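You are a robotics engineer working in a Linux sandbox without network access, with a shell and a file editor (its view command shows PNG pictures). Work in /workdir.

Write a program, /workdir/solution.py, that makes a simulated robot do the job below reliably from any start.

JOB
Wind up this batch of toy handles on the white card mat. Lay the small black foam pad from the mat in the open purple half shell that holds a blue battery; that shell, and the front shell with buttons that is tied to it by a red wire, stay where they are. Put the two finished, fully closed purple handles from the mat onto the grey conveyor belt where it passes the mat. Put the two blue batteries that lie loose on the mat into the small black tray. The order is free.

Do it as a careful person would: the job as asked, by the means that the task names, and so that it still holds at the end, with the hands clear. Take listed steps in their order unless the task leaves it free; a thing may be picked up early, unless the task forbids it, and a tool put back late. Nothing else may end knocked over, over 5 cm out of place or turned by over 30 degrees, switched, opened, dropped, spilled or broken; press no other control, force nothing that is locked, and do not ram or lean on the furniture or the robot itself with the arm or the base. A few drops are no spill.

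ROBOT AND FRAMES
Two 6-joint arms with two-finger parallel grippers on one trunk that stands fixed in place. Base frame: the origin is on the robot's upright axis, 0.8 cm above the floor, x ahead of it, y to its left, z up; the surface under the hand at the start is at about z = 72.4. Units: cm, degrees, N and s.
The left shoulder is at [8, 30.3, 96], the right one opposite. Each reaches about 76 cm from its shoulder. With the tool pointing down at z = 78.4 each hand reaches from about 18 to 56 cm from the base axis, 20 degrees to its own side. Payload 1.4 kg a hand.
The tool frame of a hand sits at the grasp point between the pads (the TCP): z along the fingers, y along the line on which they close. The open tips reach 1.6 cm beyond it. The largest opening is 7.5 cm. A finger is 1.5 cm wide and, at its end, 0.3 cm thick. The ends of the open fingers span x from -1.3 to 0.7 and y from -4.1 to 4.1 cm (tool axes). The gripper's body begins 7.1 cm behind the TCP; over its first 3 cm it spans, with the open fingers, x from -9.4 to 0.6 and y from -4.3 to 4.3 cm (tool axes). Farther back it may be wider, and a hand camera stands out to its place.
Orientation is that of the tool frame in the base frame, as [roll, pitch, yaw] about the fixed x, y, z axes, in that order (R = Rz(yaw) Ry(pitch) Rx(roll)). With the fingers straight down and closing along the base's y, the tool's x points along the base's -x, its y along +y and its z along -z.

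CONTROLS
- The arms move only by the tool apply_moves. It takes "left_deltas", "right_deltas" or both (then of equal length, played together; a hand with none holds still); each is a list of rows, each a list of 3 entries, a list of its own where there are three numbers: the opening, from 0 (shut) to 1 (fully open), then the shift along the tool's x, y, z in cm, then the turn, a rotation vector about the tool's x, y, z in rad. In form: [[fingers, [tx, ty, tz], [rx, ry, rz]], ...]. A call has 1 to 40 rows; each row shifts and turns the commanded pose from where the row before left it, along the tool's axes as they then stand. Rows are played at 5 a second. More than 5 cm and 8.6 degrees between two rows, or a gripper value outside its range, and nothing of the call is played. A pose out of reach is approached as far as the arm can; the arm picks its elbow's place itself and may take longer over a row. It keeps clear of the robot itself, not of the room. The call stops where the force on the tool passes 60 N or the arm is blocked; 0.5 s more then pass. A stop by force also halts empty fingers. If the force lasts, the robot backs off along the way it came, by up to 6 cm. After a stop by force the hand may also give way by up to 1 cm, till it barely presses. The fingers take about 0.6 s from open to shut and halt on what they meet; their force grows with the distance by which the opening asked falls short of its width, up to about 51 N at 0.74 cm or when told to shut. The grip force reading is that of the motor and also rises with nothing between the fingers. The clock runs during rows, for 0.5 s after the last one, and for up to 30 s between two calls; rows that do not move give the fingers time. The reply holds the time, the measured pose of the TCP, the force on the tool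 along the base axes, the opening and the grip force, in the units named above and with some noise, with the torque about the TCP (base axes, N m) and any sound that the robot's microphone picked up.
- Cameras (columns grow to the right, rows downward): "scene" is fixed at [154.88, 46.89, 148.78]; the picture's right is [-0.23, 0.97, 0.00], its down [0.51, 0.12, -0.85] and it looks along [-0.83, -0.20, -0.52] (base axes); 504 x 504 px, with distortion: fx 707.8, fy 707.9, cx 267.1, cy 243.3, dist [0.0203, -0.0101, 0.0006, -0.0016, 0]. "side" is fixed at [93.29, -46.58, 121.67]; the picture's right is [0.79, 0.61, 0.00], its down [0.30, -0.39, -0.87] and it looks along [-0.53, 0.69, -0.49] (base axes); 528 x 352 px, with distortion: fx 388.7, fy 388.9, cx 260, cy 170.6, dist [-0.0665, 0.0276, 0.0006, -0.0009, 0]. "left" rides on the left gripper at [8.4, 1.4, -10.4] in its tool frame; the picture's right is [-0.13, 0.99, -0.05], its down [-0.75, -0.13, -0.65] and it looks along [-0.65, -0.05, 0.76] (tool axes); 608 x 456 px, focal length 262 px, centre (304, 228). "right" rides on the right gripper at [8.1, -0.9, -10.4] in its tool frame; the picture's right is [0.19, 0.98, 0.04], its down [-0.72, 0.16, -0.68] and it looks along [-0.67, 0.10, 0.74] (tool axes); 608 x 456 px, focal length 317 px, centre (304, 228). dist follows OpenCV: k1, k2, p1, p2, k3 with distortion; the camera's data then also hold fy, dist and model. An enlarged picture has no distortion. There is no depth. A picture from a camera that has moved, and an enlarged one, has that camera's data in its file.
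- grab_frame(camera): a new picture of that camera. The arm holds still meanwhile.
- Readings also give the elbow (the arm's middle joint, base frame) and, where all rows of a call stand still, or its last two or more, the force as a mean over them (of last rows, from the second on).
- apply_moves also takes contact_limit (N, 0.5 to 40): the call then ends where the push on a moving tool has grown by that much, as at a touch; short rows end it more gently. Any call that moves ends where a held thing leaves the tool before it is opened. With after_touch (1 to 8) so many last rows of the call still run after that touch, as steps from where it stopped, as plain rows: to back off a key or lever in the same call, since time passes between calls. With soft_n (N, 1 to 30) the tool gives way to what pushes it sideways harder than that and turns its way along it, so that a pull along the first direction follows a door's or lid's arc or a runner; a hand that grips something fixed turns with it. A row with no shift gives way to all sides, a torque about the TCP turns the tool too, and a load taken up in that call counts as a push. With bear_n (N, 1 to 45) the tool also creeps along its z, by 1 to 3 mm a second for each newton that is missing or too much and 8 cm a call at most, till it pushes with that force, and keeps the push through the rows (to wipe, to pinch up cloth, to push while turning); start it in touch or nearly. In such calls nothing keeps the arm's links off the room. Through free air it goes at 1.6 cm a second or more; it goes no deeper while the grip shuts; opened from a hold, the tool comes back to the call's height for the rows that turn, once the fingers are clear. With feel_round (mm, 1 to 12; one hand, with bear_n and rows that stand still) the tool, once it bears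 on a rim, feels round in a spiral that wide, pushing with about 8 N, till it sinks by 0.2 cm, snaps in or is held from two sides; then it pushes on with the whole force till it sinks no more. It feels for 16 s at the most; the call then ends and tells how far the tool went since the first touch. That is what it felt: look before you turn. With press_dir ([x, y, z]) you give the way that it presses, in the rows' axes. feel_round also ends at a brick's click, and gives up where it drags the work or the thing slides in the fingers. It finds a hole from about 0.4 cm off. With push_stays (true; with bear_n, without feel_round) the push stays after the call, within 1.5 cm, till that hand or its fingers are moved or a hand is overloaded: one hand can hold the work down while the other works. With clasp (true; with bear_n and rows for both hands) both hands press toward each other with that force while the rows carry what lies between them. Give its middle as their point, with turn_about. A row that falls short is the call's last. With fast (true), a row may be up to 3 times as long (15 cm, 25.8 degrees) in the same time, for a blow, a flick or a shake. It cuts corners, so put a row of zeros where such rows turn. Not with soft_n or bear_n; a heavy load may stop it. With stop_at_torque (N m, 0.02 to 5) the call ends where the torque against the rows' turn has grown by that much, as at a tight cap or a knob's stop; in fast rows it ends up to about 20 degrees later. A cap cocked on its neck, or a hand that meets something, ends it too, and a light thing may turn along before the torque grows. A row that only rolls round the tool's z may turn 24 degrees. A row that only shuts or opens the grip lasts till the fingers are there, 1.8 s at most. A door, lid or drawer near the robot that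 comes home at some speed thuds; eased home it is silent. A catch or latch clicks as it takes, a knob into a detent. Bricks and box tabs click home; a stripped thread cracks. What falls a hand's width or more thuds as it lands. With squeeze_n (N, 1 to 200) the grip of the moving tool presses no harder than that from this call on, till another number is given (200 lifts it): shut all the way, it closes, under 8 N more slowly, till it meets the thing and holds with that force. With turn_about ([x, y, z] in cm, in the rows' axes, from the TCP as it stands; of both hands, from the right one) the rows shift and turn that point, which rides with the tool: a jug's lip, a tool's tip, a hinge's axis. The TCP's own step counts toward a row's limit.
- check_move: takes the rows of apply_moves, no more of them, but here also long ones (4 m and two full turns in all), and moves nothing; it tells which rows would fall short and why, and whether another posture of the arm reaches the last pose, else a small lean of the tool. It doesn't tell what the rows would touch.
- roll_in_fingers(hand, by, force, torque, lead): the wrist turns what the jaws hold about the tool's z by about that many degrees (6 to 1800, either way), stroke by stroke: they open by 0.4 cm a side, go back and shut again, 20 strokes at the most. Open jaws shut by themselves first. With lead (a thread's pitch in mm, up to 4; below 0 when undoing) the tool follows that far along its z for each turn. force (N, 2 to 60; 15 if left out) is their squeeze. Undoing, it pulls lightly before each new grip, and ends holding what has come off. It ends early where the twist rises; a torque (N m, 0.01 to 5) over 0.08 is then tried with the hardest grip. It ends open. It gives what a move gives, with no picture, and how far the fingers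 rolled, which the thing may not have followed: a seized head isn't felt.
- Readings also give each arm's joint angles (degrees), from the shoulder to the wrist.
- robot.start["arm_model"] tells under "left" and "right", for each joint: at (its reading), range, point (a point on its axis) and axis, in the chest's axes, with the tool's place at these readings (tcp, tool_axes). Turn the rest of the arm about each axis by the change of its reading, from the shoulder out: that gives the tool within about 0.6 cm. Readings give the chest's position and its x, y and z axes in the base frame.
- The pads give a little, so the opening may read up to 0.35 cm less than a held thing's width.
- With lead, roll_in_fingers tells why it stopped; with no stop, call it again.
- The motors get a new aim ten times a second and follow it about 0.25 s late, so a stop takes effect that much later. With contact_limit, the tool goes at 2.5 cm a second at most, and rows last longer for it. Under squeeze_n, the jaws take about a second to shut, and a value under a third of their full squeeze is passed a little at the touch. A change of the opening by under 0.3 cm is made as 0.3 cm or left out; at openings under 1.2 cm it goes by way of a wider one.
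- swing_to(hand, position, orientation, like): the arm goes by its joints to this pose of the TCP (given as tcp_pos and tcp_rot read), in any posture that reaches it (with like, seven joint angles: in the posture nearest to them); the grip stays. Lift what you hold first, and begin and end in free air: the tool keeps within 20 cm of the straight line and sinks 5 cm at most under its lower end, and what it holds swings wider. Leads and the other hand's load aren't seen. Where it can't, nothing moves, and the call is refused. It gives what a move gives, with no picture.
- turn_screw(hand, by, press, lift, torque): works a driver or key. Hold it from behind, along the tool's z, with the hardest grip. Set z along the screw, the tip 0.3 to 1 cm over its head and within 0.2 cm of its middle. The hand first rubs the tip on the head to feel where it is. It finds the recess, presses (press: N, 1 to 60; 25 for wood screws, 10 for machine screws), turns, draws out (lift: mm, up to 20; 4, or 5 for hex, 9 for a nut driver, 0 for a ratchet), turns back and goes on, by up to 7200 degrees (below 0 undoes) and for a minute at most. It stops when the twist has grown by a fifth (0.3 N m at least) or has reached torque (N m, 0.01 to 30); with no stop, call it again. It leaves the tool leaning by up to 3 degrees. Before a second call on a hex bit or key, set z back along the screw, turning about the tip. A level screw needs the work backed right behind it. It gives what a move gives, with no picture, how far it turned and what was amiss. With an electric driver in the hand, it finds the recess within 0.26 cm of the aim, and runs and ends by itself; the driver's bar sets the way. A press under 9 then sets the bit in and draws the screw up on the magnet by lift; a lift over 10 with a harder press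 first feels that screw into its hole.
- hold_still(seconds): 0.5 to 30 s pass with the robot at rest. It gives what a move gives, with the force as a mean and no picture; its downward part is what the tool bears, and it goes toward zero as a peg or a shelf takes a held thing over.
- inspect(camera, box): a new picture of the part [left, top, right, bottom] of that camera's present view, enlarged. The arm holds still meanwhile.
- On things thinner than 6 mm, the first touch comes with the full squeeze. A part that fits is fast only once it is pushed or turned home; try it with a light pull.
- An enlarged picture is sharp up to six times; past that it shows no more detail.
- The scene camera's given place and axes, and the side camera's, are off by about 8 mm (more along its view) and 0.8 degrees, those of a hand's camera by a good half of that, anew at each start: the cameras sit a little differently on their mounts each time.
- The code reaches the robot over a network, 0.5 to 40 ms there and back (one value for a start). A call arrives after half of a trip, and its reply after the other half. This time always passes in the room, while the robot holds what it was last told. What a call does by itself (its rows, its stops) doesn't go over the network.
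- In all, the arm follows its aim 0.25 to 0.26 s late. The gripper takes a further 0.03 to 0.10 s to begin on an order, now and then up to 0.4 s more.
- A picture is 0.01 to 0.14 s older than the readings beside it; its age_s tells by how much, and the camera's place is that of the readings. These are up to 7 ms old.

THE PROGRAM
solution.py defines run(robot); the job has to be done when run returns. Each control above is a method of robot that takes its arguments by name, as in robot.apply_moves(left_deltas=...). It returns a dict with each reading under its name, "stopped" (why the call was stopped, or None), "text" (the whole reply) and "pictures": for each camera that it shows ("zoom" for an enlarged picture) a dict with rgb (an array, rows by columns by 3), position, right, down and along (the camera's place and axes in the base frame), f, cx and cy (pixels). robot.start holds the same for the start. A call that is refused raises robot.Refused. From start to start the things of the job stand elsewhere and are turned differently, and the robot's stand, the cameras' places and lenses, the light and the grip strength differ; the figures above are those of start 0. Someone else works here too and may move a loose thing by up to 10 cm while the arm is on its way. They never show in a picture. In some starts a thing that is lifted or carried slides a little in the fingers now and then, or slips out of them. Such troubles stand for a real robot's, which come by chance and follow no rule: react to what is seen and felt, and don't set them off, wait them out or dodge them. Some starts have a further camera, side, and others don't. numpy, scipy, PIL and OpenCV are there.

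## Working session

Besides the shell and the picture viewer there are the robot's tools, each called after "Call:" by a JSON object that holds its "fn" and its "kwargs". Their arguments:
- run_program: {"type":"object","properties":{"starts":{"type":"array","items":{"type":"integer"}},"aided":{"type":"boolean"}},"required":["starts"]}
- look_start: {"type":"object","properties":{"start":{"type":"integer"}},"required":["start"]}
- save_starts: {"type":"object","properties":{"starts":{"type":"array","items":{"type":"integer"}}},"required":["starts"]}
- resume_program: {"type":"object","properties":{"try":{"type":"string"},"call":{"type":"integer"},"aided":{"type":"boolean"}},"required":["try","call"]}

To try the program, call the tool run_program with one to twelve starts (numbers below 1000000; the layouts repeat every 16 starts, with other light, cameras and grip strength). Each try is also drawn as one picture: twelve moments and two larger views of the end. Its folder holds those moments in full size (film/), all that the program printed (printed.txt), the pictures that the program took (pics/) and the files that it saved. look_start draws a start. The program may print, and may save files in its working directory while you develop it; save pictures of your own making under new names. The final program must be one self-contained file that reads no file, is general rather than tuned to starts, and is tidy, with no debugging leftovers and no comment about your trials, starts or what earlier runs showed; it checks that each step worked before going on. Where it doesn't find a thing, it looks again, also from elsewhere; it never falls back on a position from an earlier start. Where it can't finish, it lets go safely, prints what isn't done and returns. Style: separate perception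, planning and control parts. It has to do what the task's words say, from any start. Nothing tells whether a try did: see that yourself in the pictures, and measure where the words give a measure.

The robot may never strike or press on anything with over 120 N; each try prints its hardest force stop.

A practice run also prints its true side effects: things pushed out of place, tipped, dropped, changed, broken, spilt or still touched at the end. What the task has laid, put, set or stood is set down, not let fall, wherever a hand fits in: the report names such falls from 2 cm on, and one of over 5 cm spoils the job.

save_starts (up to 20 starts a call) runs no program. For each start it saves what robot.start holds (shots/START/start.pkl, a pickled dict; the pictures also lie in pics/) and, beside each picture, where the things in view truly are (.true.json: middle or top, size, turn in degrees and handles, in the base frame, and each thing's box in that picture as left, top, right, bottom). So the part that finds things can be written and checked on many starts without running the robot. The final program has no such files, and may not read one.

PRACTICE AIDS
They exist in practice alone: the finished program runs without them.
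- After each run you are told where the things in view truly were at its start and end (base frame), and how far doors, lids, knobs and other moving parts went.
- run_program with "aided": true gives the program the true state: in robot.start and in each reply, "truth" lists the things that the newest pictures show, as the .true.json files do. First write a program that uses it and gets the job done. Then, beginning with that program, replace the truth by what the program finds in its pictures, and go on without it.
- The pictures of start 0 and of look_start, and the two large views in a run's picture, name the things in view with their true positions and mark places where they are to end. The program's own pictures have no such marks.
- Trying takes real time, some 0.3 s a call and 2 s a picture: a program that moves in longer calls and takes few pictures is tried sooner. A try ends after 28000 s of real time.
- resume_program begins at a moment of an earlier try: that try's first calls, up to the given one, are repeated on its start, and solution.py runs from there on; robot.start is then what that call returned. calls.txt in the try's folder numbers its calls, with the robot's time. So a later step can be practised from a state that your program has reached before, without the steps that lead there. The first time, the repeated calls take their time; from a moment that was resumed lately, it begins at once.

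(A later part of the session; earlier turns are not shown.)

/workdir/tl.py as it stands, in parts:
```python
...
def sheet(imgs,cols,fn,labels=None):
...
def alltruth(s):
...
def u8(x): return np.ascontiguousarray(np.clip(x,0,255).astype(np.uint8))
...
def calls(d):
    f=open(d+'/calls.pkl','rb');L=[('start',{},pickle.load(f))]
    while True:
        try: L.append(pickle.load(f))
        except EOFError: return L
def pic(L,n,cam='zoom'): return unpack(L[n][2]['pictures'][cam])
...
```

Call:
{"fn": "run_program", "kwargs": {"starts": [5000,5002,5003,5005,5006,5007,5012,5015]}}

```text
start 5000: the program ran to its end; ended at 318 s after 191 calls; force stops 0; side effects: none; picture: runs/024_start5000/film.png
truly, at the start (base frame, cm): foam pad middle [44.7, 33.6, 82.8]; toy handle number one middle [41.2, 20.5, 83.0], turned -80.0 degrees; finished handle number twelve middle [28.1, 8.4, 84.0], turned -172.0 degrees; conveyor belt top [74.6, 19.7, 82.0], turned -89.0 degrees; finished handle number fourteen middle [54.8, 5.9, 84.0], turned -170.0 degrees; spare battery middle [47.8, 7.0, 82.9], turned -78.0 degrees; small parts tray top [35.0, -10.8, 82.3], turned -86.0 degrees; spare battery middle [39.6, 10.6, 83.0], turned -23.0 degrees; finished handle number twelve minus button middle [27.8, 10.5, 85.7], slid to -0.0 (shut 0.0, open 0.1); finished handle number twelve plus button middle [28.0, 9.2, 85.8], slid to -0.0 (shut 0.0, open 0.1); finished handle number twelve mode button middle [28.2, 7.8, 85.9], slid to -0.0 (shut 0.0, open 0.1); crumpled wad of tape middle [25.8, -3.0, 82.3], turned -14.0 degrees; finished handle number twelve power button middle [28.4, 6.2, 86.1], slid to -0.0 (shut 0.0, open 0.1); crumpled wad of tape middle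 [29.7, -3.3, 82.4], turned -127.0 degrees; toy handle number one minus button middle [39.0, 15.7, 84.4], slid to -0.0 (shut 0.0, open 0.1); small parts tray middle [35.0, -10.8, 83.0], turned -86.0 degrees
truly, at the end (base frame, cm): foam pad middle [36.1, 19.6, 84.1]; toy handle number one middle [41.3, 20.5, 83.0], turned -80.0 degrees; finished handle number twelve middle [66.9, 10.1, 83.8], turned 1.0 degrees; conveyor belt top [74.6, 19.7, 82.0], turned -89.0 degrees; finished handle number fourteen middle [67.7, 31.4, 83.7], turned 23.0 degrees; spare battery middle [32.3, -10.7, 83.0], turned -111.0 degrees; small parts tray top [35.0, -10.8, 82.3], turned -86.0 degrees; spare battery middle [36.7, -10.0, 83.0], turned -99.0 degrees; crumpled wad of tape middle [26.2, 51.9, 87.6], turned -17.0 degrees; flat strip of tape middle [26.5, 48.9, 82.3], turned -104.0 degrees; start button middle [44.9, -49.6, 89.1], slid to -0.0 (shut 0.0, open 0.4); stop button middle [45.0, -53.8, 89.1], slid to -0.0 (shut 0.0, open 0.4); spare back shell middle [38.2, -37.8, 83.1], turned 92.0 degrees; speed dial middle [45.1, -59.5, 89.7], turned to 0.0 degrees (shut -90.0, open 90.0); cracked back shell middle [40.8, -33.6, 83.0], turned -87.0 degrees; shell tray middle [39.4, -31.3, 84.4], turned -87.0 degrees
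truly, parts that move: finished handle number twelve minus button slides from 0 (shut) to 1 (open) mm: -0 at the start, -0 to -0 on the way, -0 at the end; finished handle number twelve plus button slides from 0 (shut) to 1 (open) mm: -0 at the start, -0 to -0 on the way, -0 at the end; finished handle number twelve mode button slides from 0 (shut) to 1 (open) mm: -0 at the start, -0 to -0 on the way, -0 at the end; finished handle number twelve power button slides from 0 (shut) to 1 (open) mm: -0 at the start, -0 to -0 on the way, -0 at the end; toy handle number one minus button slides from 0 (shut) to 1 (open) mm: -0 at the start, -0 to -0 on the way, -0 at the end; start button slides from 0 (shut) to 4 (open) mm: -0 at the start, -0 to -0 on the way, -0 at the end; stop button slides from 0 (shut) to 4 (open) mm: -0 at the start, -0 to -0 on the way, -0 at the end; speed dial turns from -90 (shut) to 90 (open) degrees: 0 at the start, 0 to 0 on the way, 0 at the end
Looking again: the handle isn't where it was expected.

start 5002: the program ran to its end; ended at 295 s after 174 calls; force stops 0; side effects: none; picture: runs/024_start5002/film.png
truly, at the start (base frame, cm): foam pad middle [40.9, 29.8, 73.8]; toy handle number one middle [37.3, 18.4, 74.0], turned -82.0 degrees; finished handle number twelve middle [50.1, 12.7, 74.9], turned 169.0 degrees; conveyor belt top [66.8, 16.3, 73.0], turned -91.0 degrees; finished handle number fourteen middle [24.1, 10.5, 74.9], turned 0.0 degrees; spare battery middle [30.9, -0.7, 73.9], turned 47.0 degrees; small parts tray top [38.7, -7.9, 73.3], turned -93.0 degrees; spare battery middle [37.3, 1.9, 73.9], turned 146.0 degrees; toy handle number one minus button middle [35.1, 14.2, 75.2], slid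 to -0.0 (shut 0.0, open 0.1); battery lead middle [34.8, 16.3, 74.2]; battery middle [38.4, 18.5, 74.3], turned -82.0 degrees; toy handle number one plus button middle [36.4, 14.3, 75.3], slid to -0.0 (shut 0.0, open 0.1); card mat top [36.7, 21.2, 73.3], turned -89.0 degrees; toy handle number one mode button middle [37.6, 14.4, 75.3], slid to -0.0 (shut 0.0, open 0.1); toy handle number one power button middle [39.0, 14.4, 75.4], slid to -0.0 (shut 0.0, open 0.1); front shell middle [37.0, 14.3, 74.3], turned -86.0 degrees
truly, at the end (base frame, cm): foam pad middle [33.0, 17.6, 75.0]; toy handle number one middle [37.3, 18.4, 74.0], turned -82.0 degrees; finished handle number twelve middle [59.3, 12.9, 74.6], turned 179.0 degrees; conveyor belt top [66.8, 16.3, 73.0], turned -91.0 degrees; finished handle number fourteen middle [65.0, 35.0, 74.6], turned 138.0 degrees; spare battery middle [36.8, -7.8, 74.0], turned 111.0 degrees; small parts tray top [38.7, -7.9, 73.3], turned -93.0 degrees; spare battery middle [41.0, -8.0, 74.0], turned 110.0 degrees; start button middle [37.8, -43.8, 79.4], slid to -0.0 (shut 0.0, open 0.4); stop button middle [37.7, -47.5, 79.4], slid to -0.0 (shut 0.0, open 0.4); speed dial middle [37.6, -52.6, 79.9], turned to 0.0 degrees (shut -90.0, open 90.0); direction switch middle [37.5, -57.2, 79.9], turned to -30.0 degrees (shut -30.0, open 30.0); reset button middle [42.4, -50.8, 79.4], slid to -0.0 (shut 0.0, open 0.4); flat strip of tape middle [25.4, 44.1, 73.3], turned -106.0 degrees; main switch middle [37.4, -61.8, 79.9], turned to 45.0 degrees (shut -45.0, open 45.0); emergency stop knob middle [42.1, -61.5, 80.8], slid to 0.0 (shut 0.0, open 0.7)
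truly, parts that move: toy handle number one minus button slides from 0 (shut) to 1 (open) mm: -0 at the start, -0 to -0 on the way, -0 at the end; toy handle number one plus button slides from 0 (shut) to 1 (open) mm: -0 at the start, -0 to -0 on the way, -0 at the end; toy handle number one mode button slides from 0 (shut) to 1 (open) mm: -0 at the start, -0 to -0 on the way, -0 at the end; toy handle number one power button slides from 0 (shut) to 1 (open) mm: -0 at the start, -0 to -0 on the way, -0 at the end; finished handle number fourteen minus button slides from 0 (shut) to 1 (open) mm: -0 at the start, -0 to -0 on the way, -0 at the end; finished handle number fourteen plus button slides from 0 (shut) to 1 (open) mm: -0 at the start, -0 to -0 on the way, -0 at the end; finished handle number fourteen mode button slides from 0 (shut) to 1 (open) mm: -0 at the start, -0 to -0 on the way, -0 at the end; finished handle number fourteen power button slides from 0 (shut) to 1 (open) mm: -0 at the start, -0 to -0 on the way, -0 at the end

start 5003: the program ran to its end; ended at 327 s after 199 calls; force stops 0; side effects: none; picture: runs/024_start5003/film.png
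truly, at the start (base frame, cm): foam pad middle [56.6, 14.7, 84.7]; toy handle number one middle [51.2, 2.0, 84.9], turned -88.0 degrees; finished handle number twelve middle [35.5, -8.5, 85.9], turned 174.0 degrees; conveyor belt top [84.9, -3.7, 83.8], turned -97.0 degrees; finished handle number fourteen middle [63.6, -16.5, 85.9], turned 163.0 degrees; spare battery middle [53.3, -15.5, 84.8], turned 93.0 degrees; small parts tray top [47.2, -27.6, 84.1], turned -93.0 degrees; spare battery middle [59.1, -10.9, 84.8], turned -130.0 degrees; flat strip of tape middle [40.4, 32.9, 84.1], turned -112.0 degrees; crumpled wad of tape middle [40.6, 36.0, 89.6], turned -25.0 degrees; small parts tray middle [47.2, -27.6, 84.9], turned -93.0 degrees; crumpled wad of tape middle [36.0, -20.4, 84.2], turned -135.0 degrees; wire tool rest middle [50.0, -37.3, 86.7], turned -95.0 degrees; crumpled wad of tape middle [32.1, -19.6, 84.2], turned -22.0 degrees; spare back shell middle [44.0, -43.7, 84.9], turned -95.0 degrees; spare back shell middle [40.8, -47.6, 84.9], turned 85.0 degrees
truly, at the end (base frame, cm): foam pad middle [45.9, 1.8, 86.1]; toy handle number one middle [51.2, 2.0, 84.9], turned -88.0 degrees; finished handle number twelve middle [74.5, 7.0, 85.7], turned 174.0 degrees; conveyor belt top [84.9, -3.7, 83.8], turned -97.0 degrees; finished handle number fourteen middle [73.1, -15.0, 85.6], turned 174.0 degrees; spare battery middle [49.6, -28.3, 84.9], turned 99.0 degrees; small parts tray top [47.2, -27.6, 84.1], turned -93.0 degrees; spare battery middle [44.9, -27.5, 84.9], turned 110.0 degrees; crumpled wad of tape middle [40.6, 36.0, 89.6], turned -25.0 degrees; spare back shell middle [40.8, -47.6, 84.9], turned 85.0 degrees; shell tray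 middle [41.9, -49.8, 86.3], turned -95.0 degrees; spare back shell middle [44.0, -43.7, 84.9], turned -95.0 degrees; cracked back shell middle [42.9, -52.3, 84.9], turned -95.0 degrees; spare back shell middle [39.8, -56.2, 84.9], turned 85.0 degrees; flat strip of tape middle [40.4, 32.9, 84.1], turned -112.0 degrees; wire tool rest middle [50.0, -37.3, 86.7], turned -95.0 degrees
truly, parts that move: finished handle number twelve power button slides from 0 (shut) to 1 (open) mm: -0 at the start, -0 to -0 on the way, -0 at the end; toy handle number one minus button slides from 0 (shut) to 1 (open) mm: -0 at the start, -0 to -0 on the way, -0 at the end; finished handle number twelve plus button slides from 0 (shut) to 1 (open) mm: -0 at the start, -0 to -0 on the way, -0 at the end; toy handle number one plus button slides from 0 (shut) to 1 (open) mm: -0 at the start, -0 to -0 on the way, -0 at the end; finished handle number twelve mode button slides from 0 (shut) to 1 (open) mm: -0 at the start, -0 to -0 on the way, -0 at the end; finished handle number twelve minus button slides from 0 (shut) to 1 (open) mm: -0 at the start, -0 to -0 on the way, -0 at the end; toy handle number one mode button slides from 0 (shut) to 1 (open) mm: -0 at the start, -0 to -0 on the way, -0 at the end; toy handle number one power button slides from 0 (shut) to 1 (open) mm: -0 at the start, -0 to -0 on the way, -0 at the end
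Looking again: the foam pad isn't where it was expected.

start 5005: the program ran to its end; ended at 305 s after 172 calls; force stops 0; side effects: none; picture: runs/024_start5005/film.png
truly, at the start (base frame, cm): foam pad middle [51.5, 29.7, 81.7]; toy handle number one middle [49.4, 16.7, 81.9], turned -74.0 degrees; finished handle number twelve middle [37.0, 4.6, 82.9], turned -168.0 degrees; conveyor belt top [82.0, 19.0, 80.9], turned -83.0 degrees; finished handle number fourteen middle [63.1, 6.6, 82.9], turned 170.0 degrees; spare battery middle [44.1, 2.1, 81.9], turned 9.0 degrees; small parts tray top [55.6, -12.6, 81.2], turned -85.0 degrees; spare battery middle [48.8, 1.0, 81.9], turned -164.0 degrees; flat strip of tape middle [31.7, 20.4, 81.2], turned -51.0 degrees; finished handle number twelve power button middle [37.5, 2.5, 84.9], slid to -0.0 (shut 0.0, open 0.1); finished handle number twelve mode button middle [37.2, 4.0, 84.8], slid to -0.0 (shut 0.0, open 0.1); finished handle number twelve plus button middle [36.9, 5.3, 84.7], slid to -0.0 (shut 0.0, open 0.1); finished handle number twelve minus button middle [36.6, 6.7, 84.6], slid to -0.0 (shut 0.0, open 0.1); crumpled wad of tape middle [36.6, -7.8, 81.2], turned -8.0 degrees; crumpled wad of tape middle [40.4, -7.6, 81.3], turned -121.0 degrees; battery lead middle [47.0, 14.0, 82.2]
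truly, at the end (base frame, cm): foam pad middle [44.3, 15.3, 82.9]; toy handle number one middle [49.4, 16.7, 81.9], turned -74.0 degrees; finished handle number twelve middle [74.0, 8.3, 82.7], turned -171.0 degrees; conveyor belt top [82.0, 19.0, 80.9], turned -83.0 degrees; finished handle number fourteen middle [72.6, 29.9, 82.7], turned -171.0 degrees; spare battery middle [53.0, -13.4, 81.9], turned -85.0 degrees; small parts tray top [55.6, -12.6, 81.2], turned -85.0 degrees; spare battery middle [57.1, -11.4, 81.9], turned 95.0 degrees; crumpled wad of tape middle [31.8, 45.8, 86.4], turned -11.0 degrees; flat strip of tape middle [32.3, 43.0, 81.2], turned -98.0 degrees; foam tray middle [44.4, 59.8, 83.6], turned -80.0 degrees; flat strip of tape middle [31.7, 20.4, 81.2], turned -51.0 degrees; spare back shell middle [52.8, -40.5, 82.0], turned 100.0 degrees; spare back shell middle [51.6, -32.3, 82.0], turned 100.0 degrees; shell tray middle [53.1, -34.0, 83.3], turned -80.0 degrees; round parts dish middle [42.5, 72.2, 87.0], turned -83.0 degrees
truly, parts that move: finished handle number twelve power button slides from 0 (shut) to 1 (open) mm: -0 at the start, -0 to -0 on the way, -0 at the end; finished handle number twelve mode button slides from 0 (shut) to 1 (open) mm: -0 at the start, -0 to -0 on the way, -0 at the end; finished handle number twelve plus button slides from 0 (shut) to 1 (open) mm: -0 at the start, -0 to -0 on the way, -0 at the end; finished handle number twelve minus button slides from 0 (shut) to 1 (open) mm: -0 at the start, -0 to -0 on the way, -0 at the end; toy handle number one minus button slides from 0 (shut) to 1 (open) mm: -0 at the start, -0 to -0 on the way, -0 at the end; toy handle number one plus button slides from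 0 (shut) to 1 (open) mm: -0 at the start, -0 to -0 on the way, -0 at the end; toy handle number one mode button slides from 0 (shut) to 1 (open) mm: -0 at the start, -0 to -0 on the way, -0 at the end; toy handle number one power button slides from 0 (shut) to 1 (open) mm: -0 at the start, -0 to -0 on the way, -0 at the end

start 5006: the program ran to its end; ended at 378 s after 224 calls; force stops 0; side effects: handle/cap tipped; handle/cap was pushed out of place; handle lead was pushed out of place; handle is still touched; pad is still touched; picture: runs/024_start5006/film.png
truly, at the start (base frame, cm): foam pad middle [50.6, 37.5, 84.1]; toy handle number one middle [47.8, 24.0, 84.3], turned -77.0 degrees; finished handle number twelve middle [33.4, 17.3, 85.4], turned -173.0 degrees; conveyor belt top [81.9, 25.1, 83.3], turned -85.0 degrees; finished handle number fourteen middle [61.5, 13.2, 85.4], turned 177.0 degrees; spare battery middle [41.9, 6.7, 84.3], turned 106.0 degrees; small parts tray top [50.4, -6.9, 83.6], turned -89.0 degrees; spare battery middle [53.0, 10.5, 84.3], turned 92.0 degrees; spare back shell middle [47.5, -26.7, 84.4], turned 97.0 degrees; shell tray middle [49.0, -28.5, 85.8], turned -83.0 degrees; spare back shell middle [48.2, -35.3, 84.4], turned 96.0 degrees; cracked back shell middle [50.5, -30.8, 84.4], turned -83.0 degrees; spare back shell middle [49.8, -22.1, 84.4], turned -83.0 degrees; finished handle number twelve minus button middle [33.1, 19.5, 87.1], slid to -0.0 (shut 0.0, open 0.1); finished handle number twelve plus button middle [33.3, 18.1, 87.2], slid to -0.0 (shut 0.0, open 0.1); finished handle number twelve mode button middle [33.5, 16.7, 87.3], slid to -0.0 (shut 0.0, open 0.1)
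truly, at the end (base frame, cm): foam pad middle [28.0, 44.9, 105.5]; toy handle number one middle [32.7, 48.1, 105.0], turned -55.0 degrees; finished handle number twelve middle [70.6, 34.2, 85.1], turned 4.0 degrees; conveyor belt top [81.9, 25.1, 83.3], turned -85.0 degrees; finished handle number fourteen middle [74.4, 13.6, 85.1], turned -174.0 degrees; spare battery middle [52.0, -6.4, 84.3], turned 78.0 degrees; small parts tray top [50.4, -7.0, 83.6], turned -89.0 degrees; spare battery middle [47.6, -7.2, 84.4], turned 56.0 degrees; battery lead middle [31.6, 45.9, 103.9]; battery middle [33.7, 48.8, 105.5], turned -55.0 degrees; toy handle number one minus button middle [31.2, 46.6, 99.2], slid to -0.0 (shut 0.0, open 0.1); front shell middle [32.2, 44.7, 98.3], turned 30.0 degrees; toy handle number one plus button middle [31.6, 45.8, 98.1], slid to -0.0 (shut 0.0, open 0.1); toy handle number one mode button middle [32.0, 45.0, 97.0], slid to -0.0 (shut 0.0, open 0.1); toy handle number one power button middle [32.4, 44.1, 95.7], slid to -0.0 (shut 0.0, open 0.1); crumpled wad of tape middle [30.7, 55.1, 89.0], turned -13.0 degrees
truly, parts that move: finished handle number twelve minus button slides from 0 (shut) to 1 (open) mm: -0 at the start, -0 to -0 on the way, -0 at the end; finished handle number twelve plus button slides from 0 (shut) to 1 (open) mm: -0 at the start, -0 to -0 on the way, -0 at the end; finished handle number twelve mode button slides from 0 (shut) to 1 (open) mm: -0 at the start, -0 to -0 on the way, -0 at the end; start button slides from 0 (shut) to 4 (open) mm: -0 at the start, -0 to -0 on the way, -0 at the end; stop button slides from 0 (shut) to 4 (open) mm: -0 at the start, -0 to -0 on the way, -0 at the end; toy handle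 number one minus button slides from 0 (shut) to 1 (open) mm: -0 at the start, -0 to -0 on the way, -0 at the end; toy handle number one plus button slides from 0 (shut) to 1 (open) mm: -0 at the start, -0 to -0 on the way, -0 at the end; toy handle number one mode button slides from 0 (shut) to 1 (open) mm: -0 at the start, -0 to -0 on the way, -0 at the end
Not done: 1 x foam pad not seen at its goal.

start 5007: the program ran to its end; ended at 357 s after 216 calls; force stops 0; side effects: none; picture: runs/024_start5007/film.png
truly, at the start (base frame, cm): foam pad middle [44.6, 37.4, 83.4]; toy handle number one middle [40.6, 24.3, 83.6], turned -82.0 degrees; finished handle number twelve middle [23.6, 12.9, 84.6], turned -3.0 degrees; conveyor belt top [74.3, 22.2, 82.5], turned -91.0 degrees; finished handle number fourteen middle [54.3, 11.8, 84.6], turned -176.0 degrees; spare battery middle [32.6, 8.4, 83.5], turned -164.0 degrees; small parts tray top [42.6, -6.2, 82.8], turned -87.0 degrees; spare battery middle [46.4, 12.0, 83.5], turned -5.0 degrees; cracked back shell middle [38.2, -29.9, 83.6], turned -89.0 degrees; shell tray middle [36.9, -27.5, 85.0], turned -90.0 degrees; spare back shell middle [35.6, -25.5, 83.6], turned 91.0 degrees; spare back shell middle [35.4, -34.1, 83.6], turned 90.0 degrees; spare back shell middle [38.4, -21.3, 83.6], turned -89.0 degrees; wire tool rest middle [43.6, -14.4, 85.6], turned -88.0 degrees; start button middle [41.7, -46.8, 89.8], slid to -0.0 (shut 0.0, open 0.4); flat strip of tape middle [23.0, 30.6, 82.8], turned -59.0 degrees
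truly, at the end (base frame, cm): foam pad middle [35.4, 23.5, 84.7]; toy handle number one middle [40.6, 24.3, 83.6], turned -82.0 degrees; finished handle number twelve middle [68.3, 34.2, 84.3], turned -16.0 degrees; conveyor belt top [74.3, 22.2, 82.5], turned -91.0 degrees; finished handle number fourteen middle [65.1, 12.1, 84.3], turned 178.0 degrees; spare battery middle [44.7, -6.2, 83.6], turned 117.0 degrees; small parts tray top [42.6, -6.2, 82.8], turned -87.0 degrees; spare battery middle [40.0, -6.3, 83.6], turned -62.0 degrees; crumpled wad of tape middle [26.6, 56.6, 88.2], turned -19.0 degrees; start button middle [41.7, -46.8, 89.8], slid to -0.0 (shut 0.0, open 0.4); stop button middle [41.6, -51.1, 89.8], slid to -0.0 (shut 0.0, open 0.4); speed dial middle [41.5, -56.9, 90.3], turned to 0.0 degrees (shut -90.0, open 90.0); flat strip of tape middle [26.7, 53.6, 82.8], turned -106.0 degrees; spare back shell middle [35.4, -34.1, 83.6], turned 90.0 degrees; reset button middle [46.9, -54.9, 89.8], slid to -0.0 (shut 0.0, open 0.4); direction switch middle [41.4, -62.2, 90.3], turned to -30.0 degrees (shut -30.0, open 30.0)
truly, parts that move: start button slides from 0 (shut) to 4 (open) mm: -0 at the start, -0 to -0 on the way, -0 at the end; stop button slides from 0 (shut) to 4 (open) mm: -0 at the start, -0 to -0 on the way, -0 at the end; speed dial turns from -90 (shut) to 90 (open) degrees: 0 at the start, 0 to 0 on the way, 0 at the end; direction switch turns from -30 (shut) to 30 (open) degrees: -30 at the start, -30 to -30 on the way, -30 at the end; toy handle number one minus button slides from 0 (shut) to 1 (open) mm: -0 at the start, -0 to -0 on the way, -0 at the end; toy handle number one plus button slides from 0 (shut) to 1 (open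) mm: -0 at the start, -0 to -0 on the way, -0 at the end; toy handle number one power button slides from 0 (shut) to 1 (open) mm: -0 at the start, -0 to -0 on the way, -0 at the end; toy handle number one mode button slides from 0 (shut) to 1 (open) mm: -0 at the start, -0 to -0 on the way, -0 at the end

start 5012: the program ran to its end; ended at 311 s after 181 calls; force stops 0; side effects: none; picture: runs/024_start5012/film.png
truly, at the start (base frame, cm): foam pad middle [26.6, 72.5, 85.2]; toy handle number one middle [32.6, 60.1, 85.4], turned -39.0 degrees; finished handle number twelve middle [51.9, 56.9, 86.5], turned 47.0 degrees; conveyor belt top [59.0, 81.7, 84.4], turned -48.0 degrees; finished handle number fourteen middle [29.8, 42.6, 86.5], turned 43.0 degrees; spare battery middle [38.2, 45.0, 85.4], turned 145.0 degrees; small parts tray top [53.6, 38.9, 84.7], turned 128.0 degrees; spare battery middle [48.3, 48.9, 85.4], turned 23.0 degrees; crumpled wad of tape middle [39.6, 34.0, 84.8], turned -86.0 degrees; crumpled wad of tape middle [36.4, 31.6, 84.7], turned 27.0 degrees; small parts tray middle [53.6, 38.9, 85.4], turned 128.0 degrees; wire tool rest middle [61.4, 33.4, 87.2], turned -46.0 degrees; spare back shell middle [62.3, 24.7, 85.5], turned -46.0 degrees; spare back shell middle [63.2, 19.7, 85.5], turned 134.0 degrees; front shell middle [35.6, 56.4, 85.9], turned -43.0 degrees; shell tray middle [65.5, 19.1, 86.9], turned -46.0 degrees
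truly, at the end (base frame, cm): foam pad middle [29.3, 56.2, 86.6]; toy handle number one middle [32.7, 60.1, 85.4], turned -39.0 degrees; finished handle number twelve middle [44.9, 84.0, 86.2], turned 45.0 degrees; conveyor belt top [59.0, 81.7, 84.4], turned -48.0 degrees; finished handle number fourteen middle [60.8, 70.6, 86.2], turned 59.0 degrees; spare battery middle [56.0, 40.1, 85.4], turned 139.0 degrees; small parts tray top [53.6, 38.9, 84.7], turned 128.0 degrees; spare battery middle [51.7, 37.8, 85.4], turned -41.0 degrees; front shell middle [35.6, 56.4, 85.9], turned -43.0 degrees; flat strip of tape middle [15.3, 52.7, 84.7], turned -16.0 degrees; crumpled wad of tape middle [36.4, 31.6, 84.7], turned 27.0 degrees; battery middle [33.5, 61.1, 85.8], turned -39.0 degrees; crumpled wad of tape middle [39.6, 34.0, 84.8], turned -86.0 degrees; card mat top [29.9, 62.0, 84.6], turned -46.0 degrees; small parts tray middle [53.6, 38.9, 85.4], turned 128.0 degrees; wire tool rest middle [61.4, 33.4, 87.2], turned -46.0 degrees
truly, parts that move: finished handle number fourteen power button slides from 0 (shut) to 1 (open) mm: -0 at the start, -0 to -0 on the way, -0 at the end; finished handle number fourteen minus button slides from 0 (shut) to 1 (open) mm: -0 at the start, -0 to -0 on the way, -0 at the end; finished handle number fourteen plus button slides from 0 (shut) to 1 (open) mm: -0 at the start, -0 to -0 on the way, -0 at the end; finished handle number fourteen mode button slides from 0 (shut) to 1 (open) mm: -0 at the start, -0 to -0 on the way, -0 at the end; toy handle number one minus button slides from 0 (shut) to 1 (open) mm: -0 at the start, -0 to -0 on the way, -0 at the end; toy handle number one plus button slides from 0 (shut)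 to 1 (open) mm: -0 at the start, -0 to -0 on the way, -0 at the end; toy handle number one mode button slides from 0 (shut) to 1 (open) mm: -0 at the start, -0 to -0 on the way, -0 at the end; toy handle number one power button slides from 0 (shut) to 1 (open) mm: -0 at the start, -0 to -0 on the way, -0 at the end
Looking again: the handle isn't where it was expected.

start 5015: the program ran to its end; ended at 279 s after 173 calls; force stops 0; side effects: none; picture: runs/024_start5015/film.png
truly, at the start (base frame, cm): foam pad middle [34.7, 61.6, 85.0]; toy handle number one middle [40.2, 49.0, 85.2], turned -41.0 degrees; finished handle number twelve middle [60.1, 48.0, 86.2], turned 30.0 degrees; conveyor belt top [67.3, 69.6, 84.1], turned -50.0 degrees; finished handle number fourteen middle [35.2, 31.9, 86.2], turned 44.0 degrees; spare battery middle [46.6, 29.5, 85.1], turned -109.0 degrees; small parts tray top [54.4, 15.2, 84.4], turned 41.0 degrees; spare battery middle [60.0, 38.8, 85.1], turned -39.0 degrees; crumpled wad of tape middle [46.2, 22.6, 84.5], turned -88.0 degrees; crumpled wad of tape middle [42.9, 20.4, 84.5], turned 25.0 degrees; finished handle number fourteen minus button middle [36.7, 30.3, 87.9], slid to -0.0 (shut 0.0, open 0.1); finished handle number fourteen plus button middle [35.7, 31.3, 88.1], slid to -0.0 (shut 0.0, open 0.1); finished handle number fourteen mode button middle [34.7, 32.3, 88.2], slid to -0.0 (shut 0.0, open 0.1); toy handle number one minus button middle [41.5, 43.7, 86.6], slid to -0.0 (shut 0.0, open 0.1); finished handle number fourteen power button middle [33.6, 33.5, 88.3], slid to -0.0 (shut 0.0, open 0.1); small parts tray middle [54.4, 15.2, 85.2], turned 41.0 degrees
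truly, at the end (base frame, cm): foam pad middle [36.8, 44.9, 86.4]; toy handle number one middle [40.2, 48.9, 85.2], turned -40.0 degrees; finished handle number twelve middle [52.8, 74.0, 86.0], turned 40.0 degrees; conveyor belt top [67.3, 69.6, 84.1], turned -50.0 degrees; finished handle number fourteen middle [65.9, 57.7, 85.9], turned -141.0 degrees; spare battery middle [52.3, 17.4, 85.2], turned -103.0 degrees; small parts tray top [54.3, 15.1, 84.4], turned 41.0 degrees; spare battery middle [55.4, 13.6, 85.2], turned -115.0 degrees; flat strip of tape middle [22.6, 42.2, 84.4], turned -18.0 degrees; toy handle number one minus button middle [41.5, 43.7, 86.6], slid to -0.0 (shut 0.0, open 0.1); toy handle number one plus button middle [42.5, 44.7, 86.7], slid to -0.0 (shut 0.0, open 0.1); card mat top [37.5, 51.0, 84.4], turned -48.0 degrees; toy handle number one mode button middle [43.5, 45.7, 86.8], slid to -0.0 (shut 0.0, open 0.1); battery middle [41.0, 49.9, 85.6], turned -40.0 degrees; front shell middle [43.0, 45.2, 85.6], turned -45.0 degrees; toy handle number one power button middle [44.7, 46.9, 86.8], slid to -0.0 (shut 0.0, open 0.1)
truly, parts that move: finished handle number fourteen minus button slides from 0 (shut) to 1 (open) mm: -0 at the start, -0 to -0 on the way, -0 at the end; finished handle number fourteen plus button slides from 0 (shut) to 1 (open) mm: -0 at the start, -0 to -0 on the way, -0 at the end; finished handle number fourteen mode button slides from 0 (shut) to 1 (open) mm: -0 at the start, -0 to -0 on the way, -0 at the end; toy handle number one minus button slides from 0 (shut) to 1 (open) mm: -0 at the start, -0 to -0 on the way, -0 at the end; finished handle number fourteen power button slides from 0 (shut) to 1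 (open) mm: -0 at the start, -0 to -0 on the way, -0 at the end; toy handle number one plus button slides from 0 (shut) to 1 (open) mm: -0 at the start, -0 to -0 on the way, -0 at the end; toy handle number one mode button slides from 0 (shut) to 1 (open) mm: -0 at the start, -0 to -0 on the way, -0 at the end; toy handle number one power button slides from 0 (shut) to 1 (open) mm: -0 at the start, -0 to -0 on the way, -0 at the end
```

```bash
cd /workdir; grep -A28 "PLAN foam" runs/024_start5006/dbg.txt | cut -c1-125 | head -32; for d in runs/024*; do echo $d $(grep -A30 "PLAN foam" $d/dbg.txt | grep -B1 -A2 " open [0-9]" | sed 's/.*err//; s/pl .*//; s/.*open/open/' | tr '\n' ' '); done
```

```text
PLAN foam pad left a-0>-0 b0 span0 m23 @-5.1,0.0,0 c0.8 lift4.0 [50.08 37.43 83.04] [41.96 22.67 84.1 ]
  #128 l p3.0 [50.08 37.43 89.96] err [ 0.2   0.18 -0.2 ] Fz 0.3 w 3.44 pl 0.72 sag 0.68
  #129 sight 88 slack [ 0.31 -0.12 -0.09 -0.43 -0.31 -0.1 ]
track pad 0.87 [-0.01  0.01  0.  ]
  #131 l p0.8 [50.08 37.42 86.85] err [0.02 0.1  0.28] Fz 1.1 w 3.44 pl 0.72 sag 0.54
  #132 sight 80 slack [ 0.3   0.07 -0.05 -0.34 -0.34  0.15]
track pad 0.65 [-0.05 -0.09  0.  ]
  #134 l p0.4 [50.18 37.41 86.7 ] err [0.18 0.06 0.33] Fz -0.3 w 3.44 pl 0.71 sag 0.37
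  #135 l p0.4 [50.3  37.45 86.34] err [0.05 0.08 0.19] Fz 1.1 w 3.44 pl 0.71 sag 0.28
  #136 l p0.4 [50.24 37.43 85.65] err [-0.09 -0.02  0.03] Fz 0.0 w 3.44 pl 0.71 sag 0.26
  #137 l p0.4 [50.18 37.41 84.96] err [0.03 0.03 0.15] Fz 1.9 w 3.44 pl 0.71 sag 0.18
  #138 shut w 1.26 1.5 [50.16 37.4  84.7 ]
  #139 l p0.8 [50.08 37.43 88.96] err [-0.01 -0.   -0.15] Fz -1.3 w 0.96 pl 0.72 sag 0.25
  #140 l p1.6 [41.96 22.67 88.96] err [-0.04  0.01  0.07] Fz -0.1 w 0.96 pl 0.72 sag 0.22
  #141 sight 111 slack [ 0.06  0.06 -0.12  0.1  -0.05  0.16]
track open shell 0.88 0.26 [-0.36  0.05  0.  ] 0
  #142 l p0.8 [41.6  22.64 88.02] err [0.02 0.01 0.06] Fz 1.5 w 0.96 pl 0.72 sag 0.19
  #143 sight 104 slack [ 0.05  0.04 -0.08  0.18 -0.09  0.07]
  #144 l p0.4 [41.6  22.63 87.42] err [0.   0.01 0.02] Fz 2.8 w 0.96 pl 0.72 sag 0.18
  #145 l p0.4 [41.6  22.63 86.72] err [-0.01 -0.01  0.09] Fz 0.9 w 0.96 pl 0.72 sag 0.13
  #146 l p0.4 [41.6  22.64 86.02] err [ 0.02 -0.    0.01] Fz 1.1 w 0.96 pl 0.72 sag 0.12
  #148 open 2.0 1.92
  #149 l p0.4 [41.6  22.64 87.02] err [-0.14 -0.02 -0.17] Fz -2.0 w 1.92 pl 0.73 sag 0.21
  #150 l p0.4 [41.6  22.64 91.02] err [-0.07  0.06 -0.17] Fz -2.5 w 1.92 pl 0.73 sag 0.29
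  #151 sight 117 slack [ 0.03 -0.02 -0.13  0.13 -0.08 -0.01]
laid pad 0.75 -0.15
  #153 l p3.0 [40.5  36.42 98.04] err [ 0.09 -0.09 -0.51] Fz -1.7 w 1.96 pl 0.72 sag 0.55
  #154 sight 121 slack [ 0.12 -0.04 -0.08 -0.09 -0.14 -0.16]
  #155 l p3.0 [40.61 35.31 98.04] err [0.05 0.12 0.06] Fz -1.7 w 1.96 pl 0.72 sag 0.52
runs/024_start5000 [-0.03 -0.02 -0.03] Fz 1.3 w 0.82 open 1.97 1.95 [ 0.08 0.01 -0.09] Fz -1.9 w 1.95 [0.05 0.01 0.07] Fz -2.3 w 2.94
runs/024_start5002 [-0.04 0.04 0.01] Fz 1.5 w 0.62 open 1.68 1.63 [ 0.31 -0.14 0.11] Fz -2.1 w 1.63 [0.02 0.05 0. ] Fz -1.8 w 2.64
runs/024_start5003 [ 0.11 -0.06 -0.04] Fz 1.9 w 0.57 open 1.91 1.9 [-0.05 0.12 -0.32] Fz -1.6 w 1.9 [-0.06 -0.02 -0.12] Fz -1.6 w 2.89
runs/024_start5005 [-0.12 0.07 -0.12] Fz 0.5 w 0.82 open 1.86 1.8 [-0.09 0.04 -0.11] Fz -1.8 w 1.82 [ 0.18 -0.03 0.03] Fz -2.0 w 2.83
runs/024_start5006 [ 0.02 -0. 0.01] Fz 1.1 w 0.96 open 2.0 1.92 [-0.14 -0.02 -0.17] Fz -2.0 w 1.92 [-0.07 0.06 -0.17] Fz -2.5 w 1.92
runs/024_start5007 [0.04 0.02 0.05] Fz 2.2 w 0.89 open 1.93 1.9 [-0.09 -0. -0.06] Fz -2.4 w 1.9 [-0.03 0.04 -0.07] Fz -2.4 w 2.9
runs/024_start5012 [-0.01 0.05 0.08] Fz 0.9 w 0.97 open 1.92 1.89 [ 0.03 -0.06 -0.02] Fz -1.7 w 1.89 [ 0.03 -0.08 -0. ] Fz -1.4 w 2.9
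runs/024_start5015 [0.1 0.02 0.12] Fz 3.0 w 0.52 open 1.97 1.95 [-0.13 -0.12 -0.16] Fz -3.2 w 1.95 [-0.1 -0.06 -0.11] Fz -1.7 w 2.96
```

```bash
cd /workdir && python - <<'E'
from tl import *
T=alltruth(14)
for t in T:
    if t['name'] in('foam pad','toy handle number one','battery','card mat','battery lead'): print(t)
L=calls('runs/024_start5006')
I=[]
for n in (143,151,154,156):
    p=pic(L,n)['rgb'];h,w=p.shape[:2]
    I.append(cv2.resize(u8(255*(p[110:290,190:430]/255)**.55),None,fx=2.66,fy=2.66,interpolation=cv2.INTER_CUBIC))
sheet(I,2,'view/s.png',[143,151,154,156])
E
```

```text
{'name': 'foam pad', 'centre': [50.6, 37.5, 84.1], 'corners': [[52.0, 36.0, 84.4], [50.6, 39.5, 84.4], [49.2, 39.0, 83.9], [50.6, 35.5, 83.9]], 'top_z': 84.7}
{'name': 'toy handle number one', 'centre': [47.8, 24.0, 84.3], 'size': [4.1, 18.7, 2.0], 'yaw': -77.0, 'tilt': 2, 'foot_top_z': [82.9, 85.7]}
```

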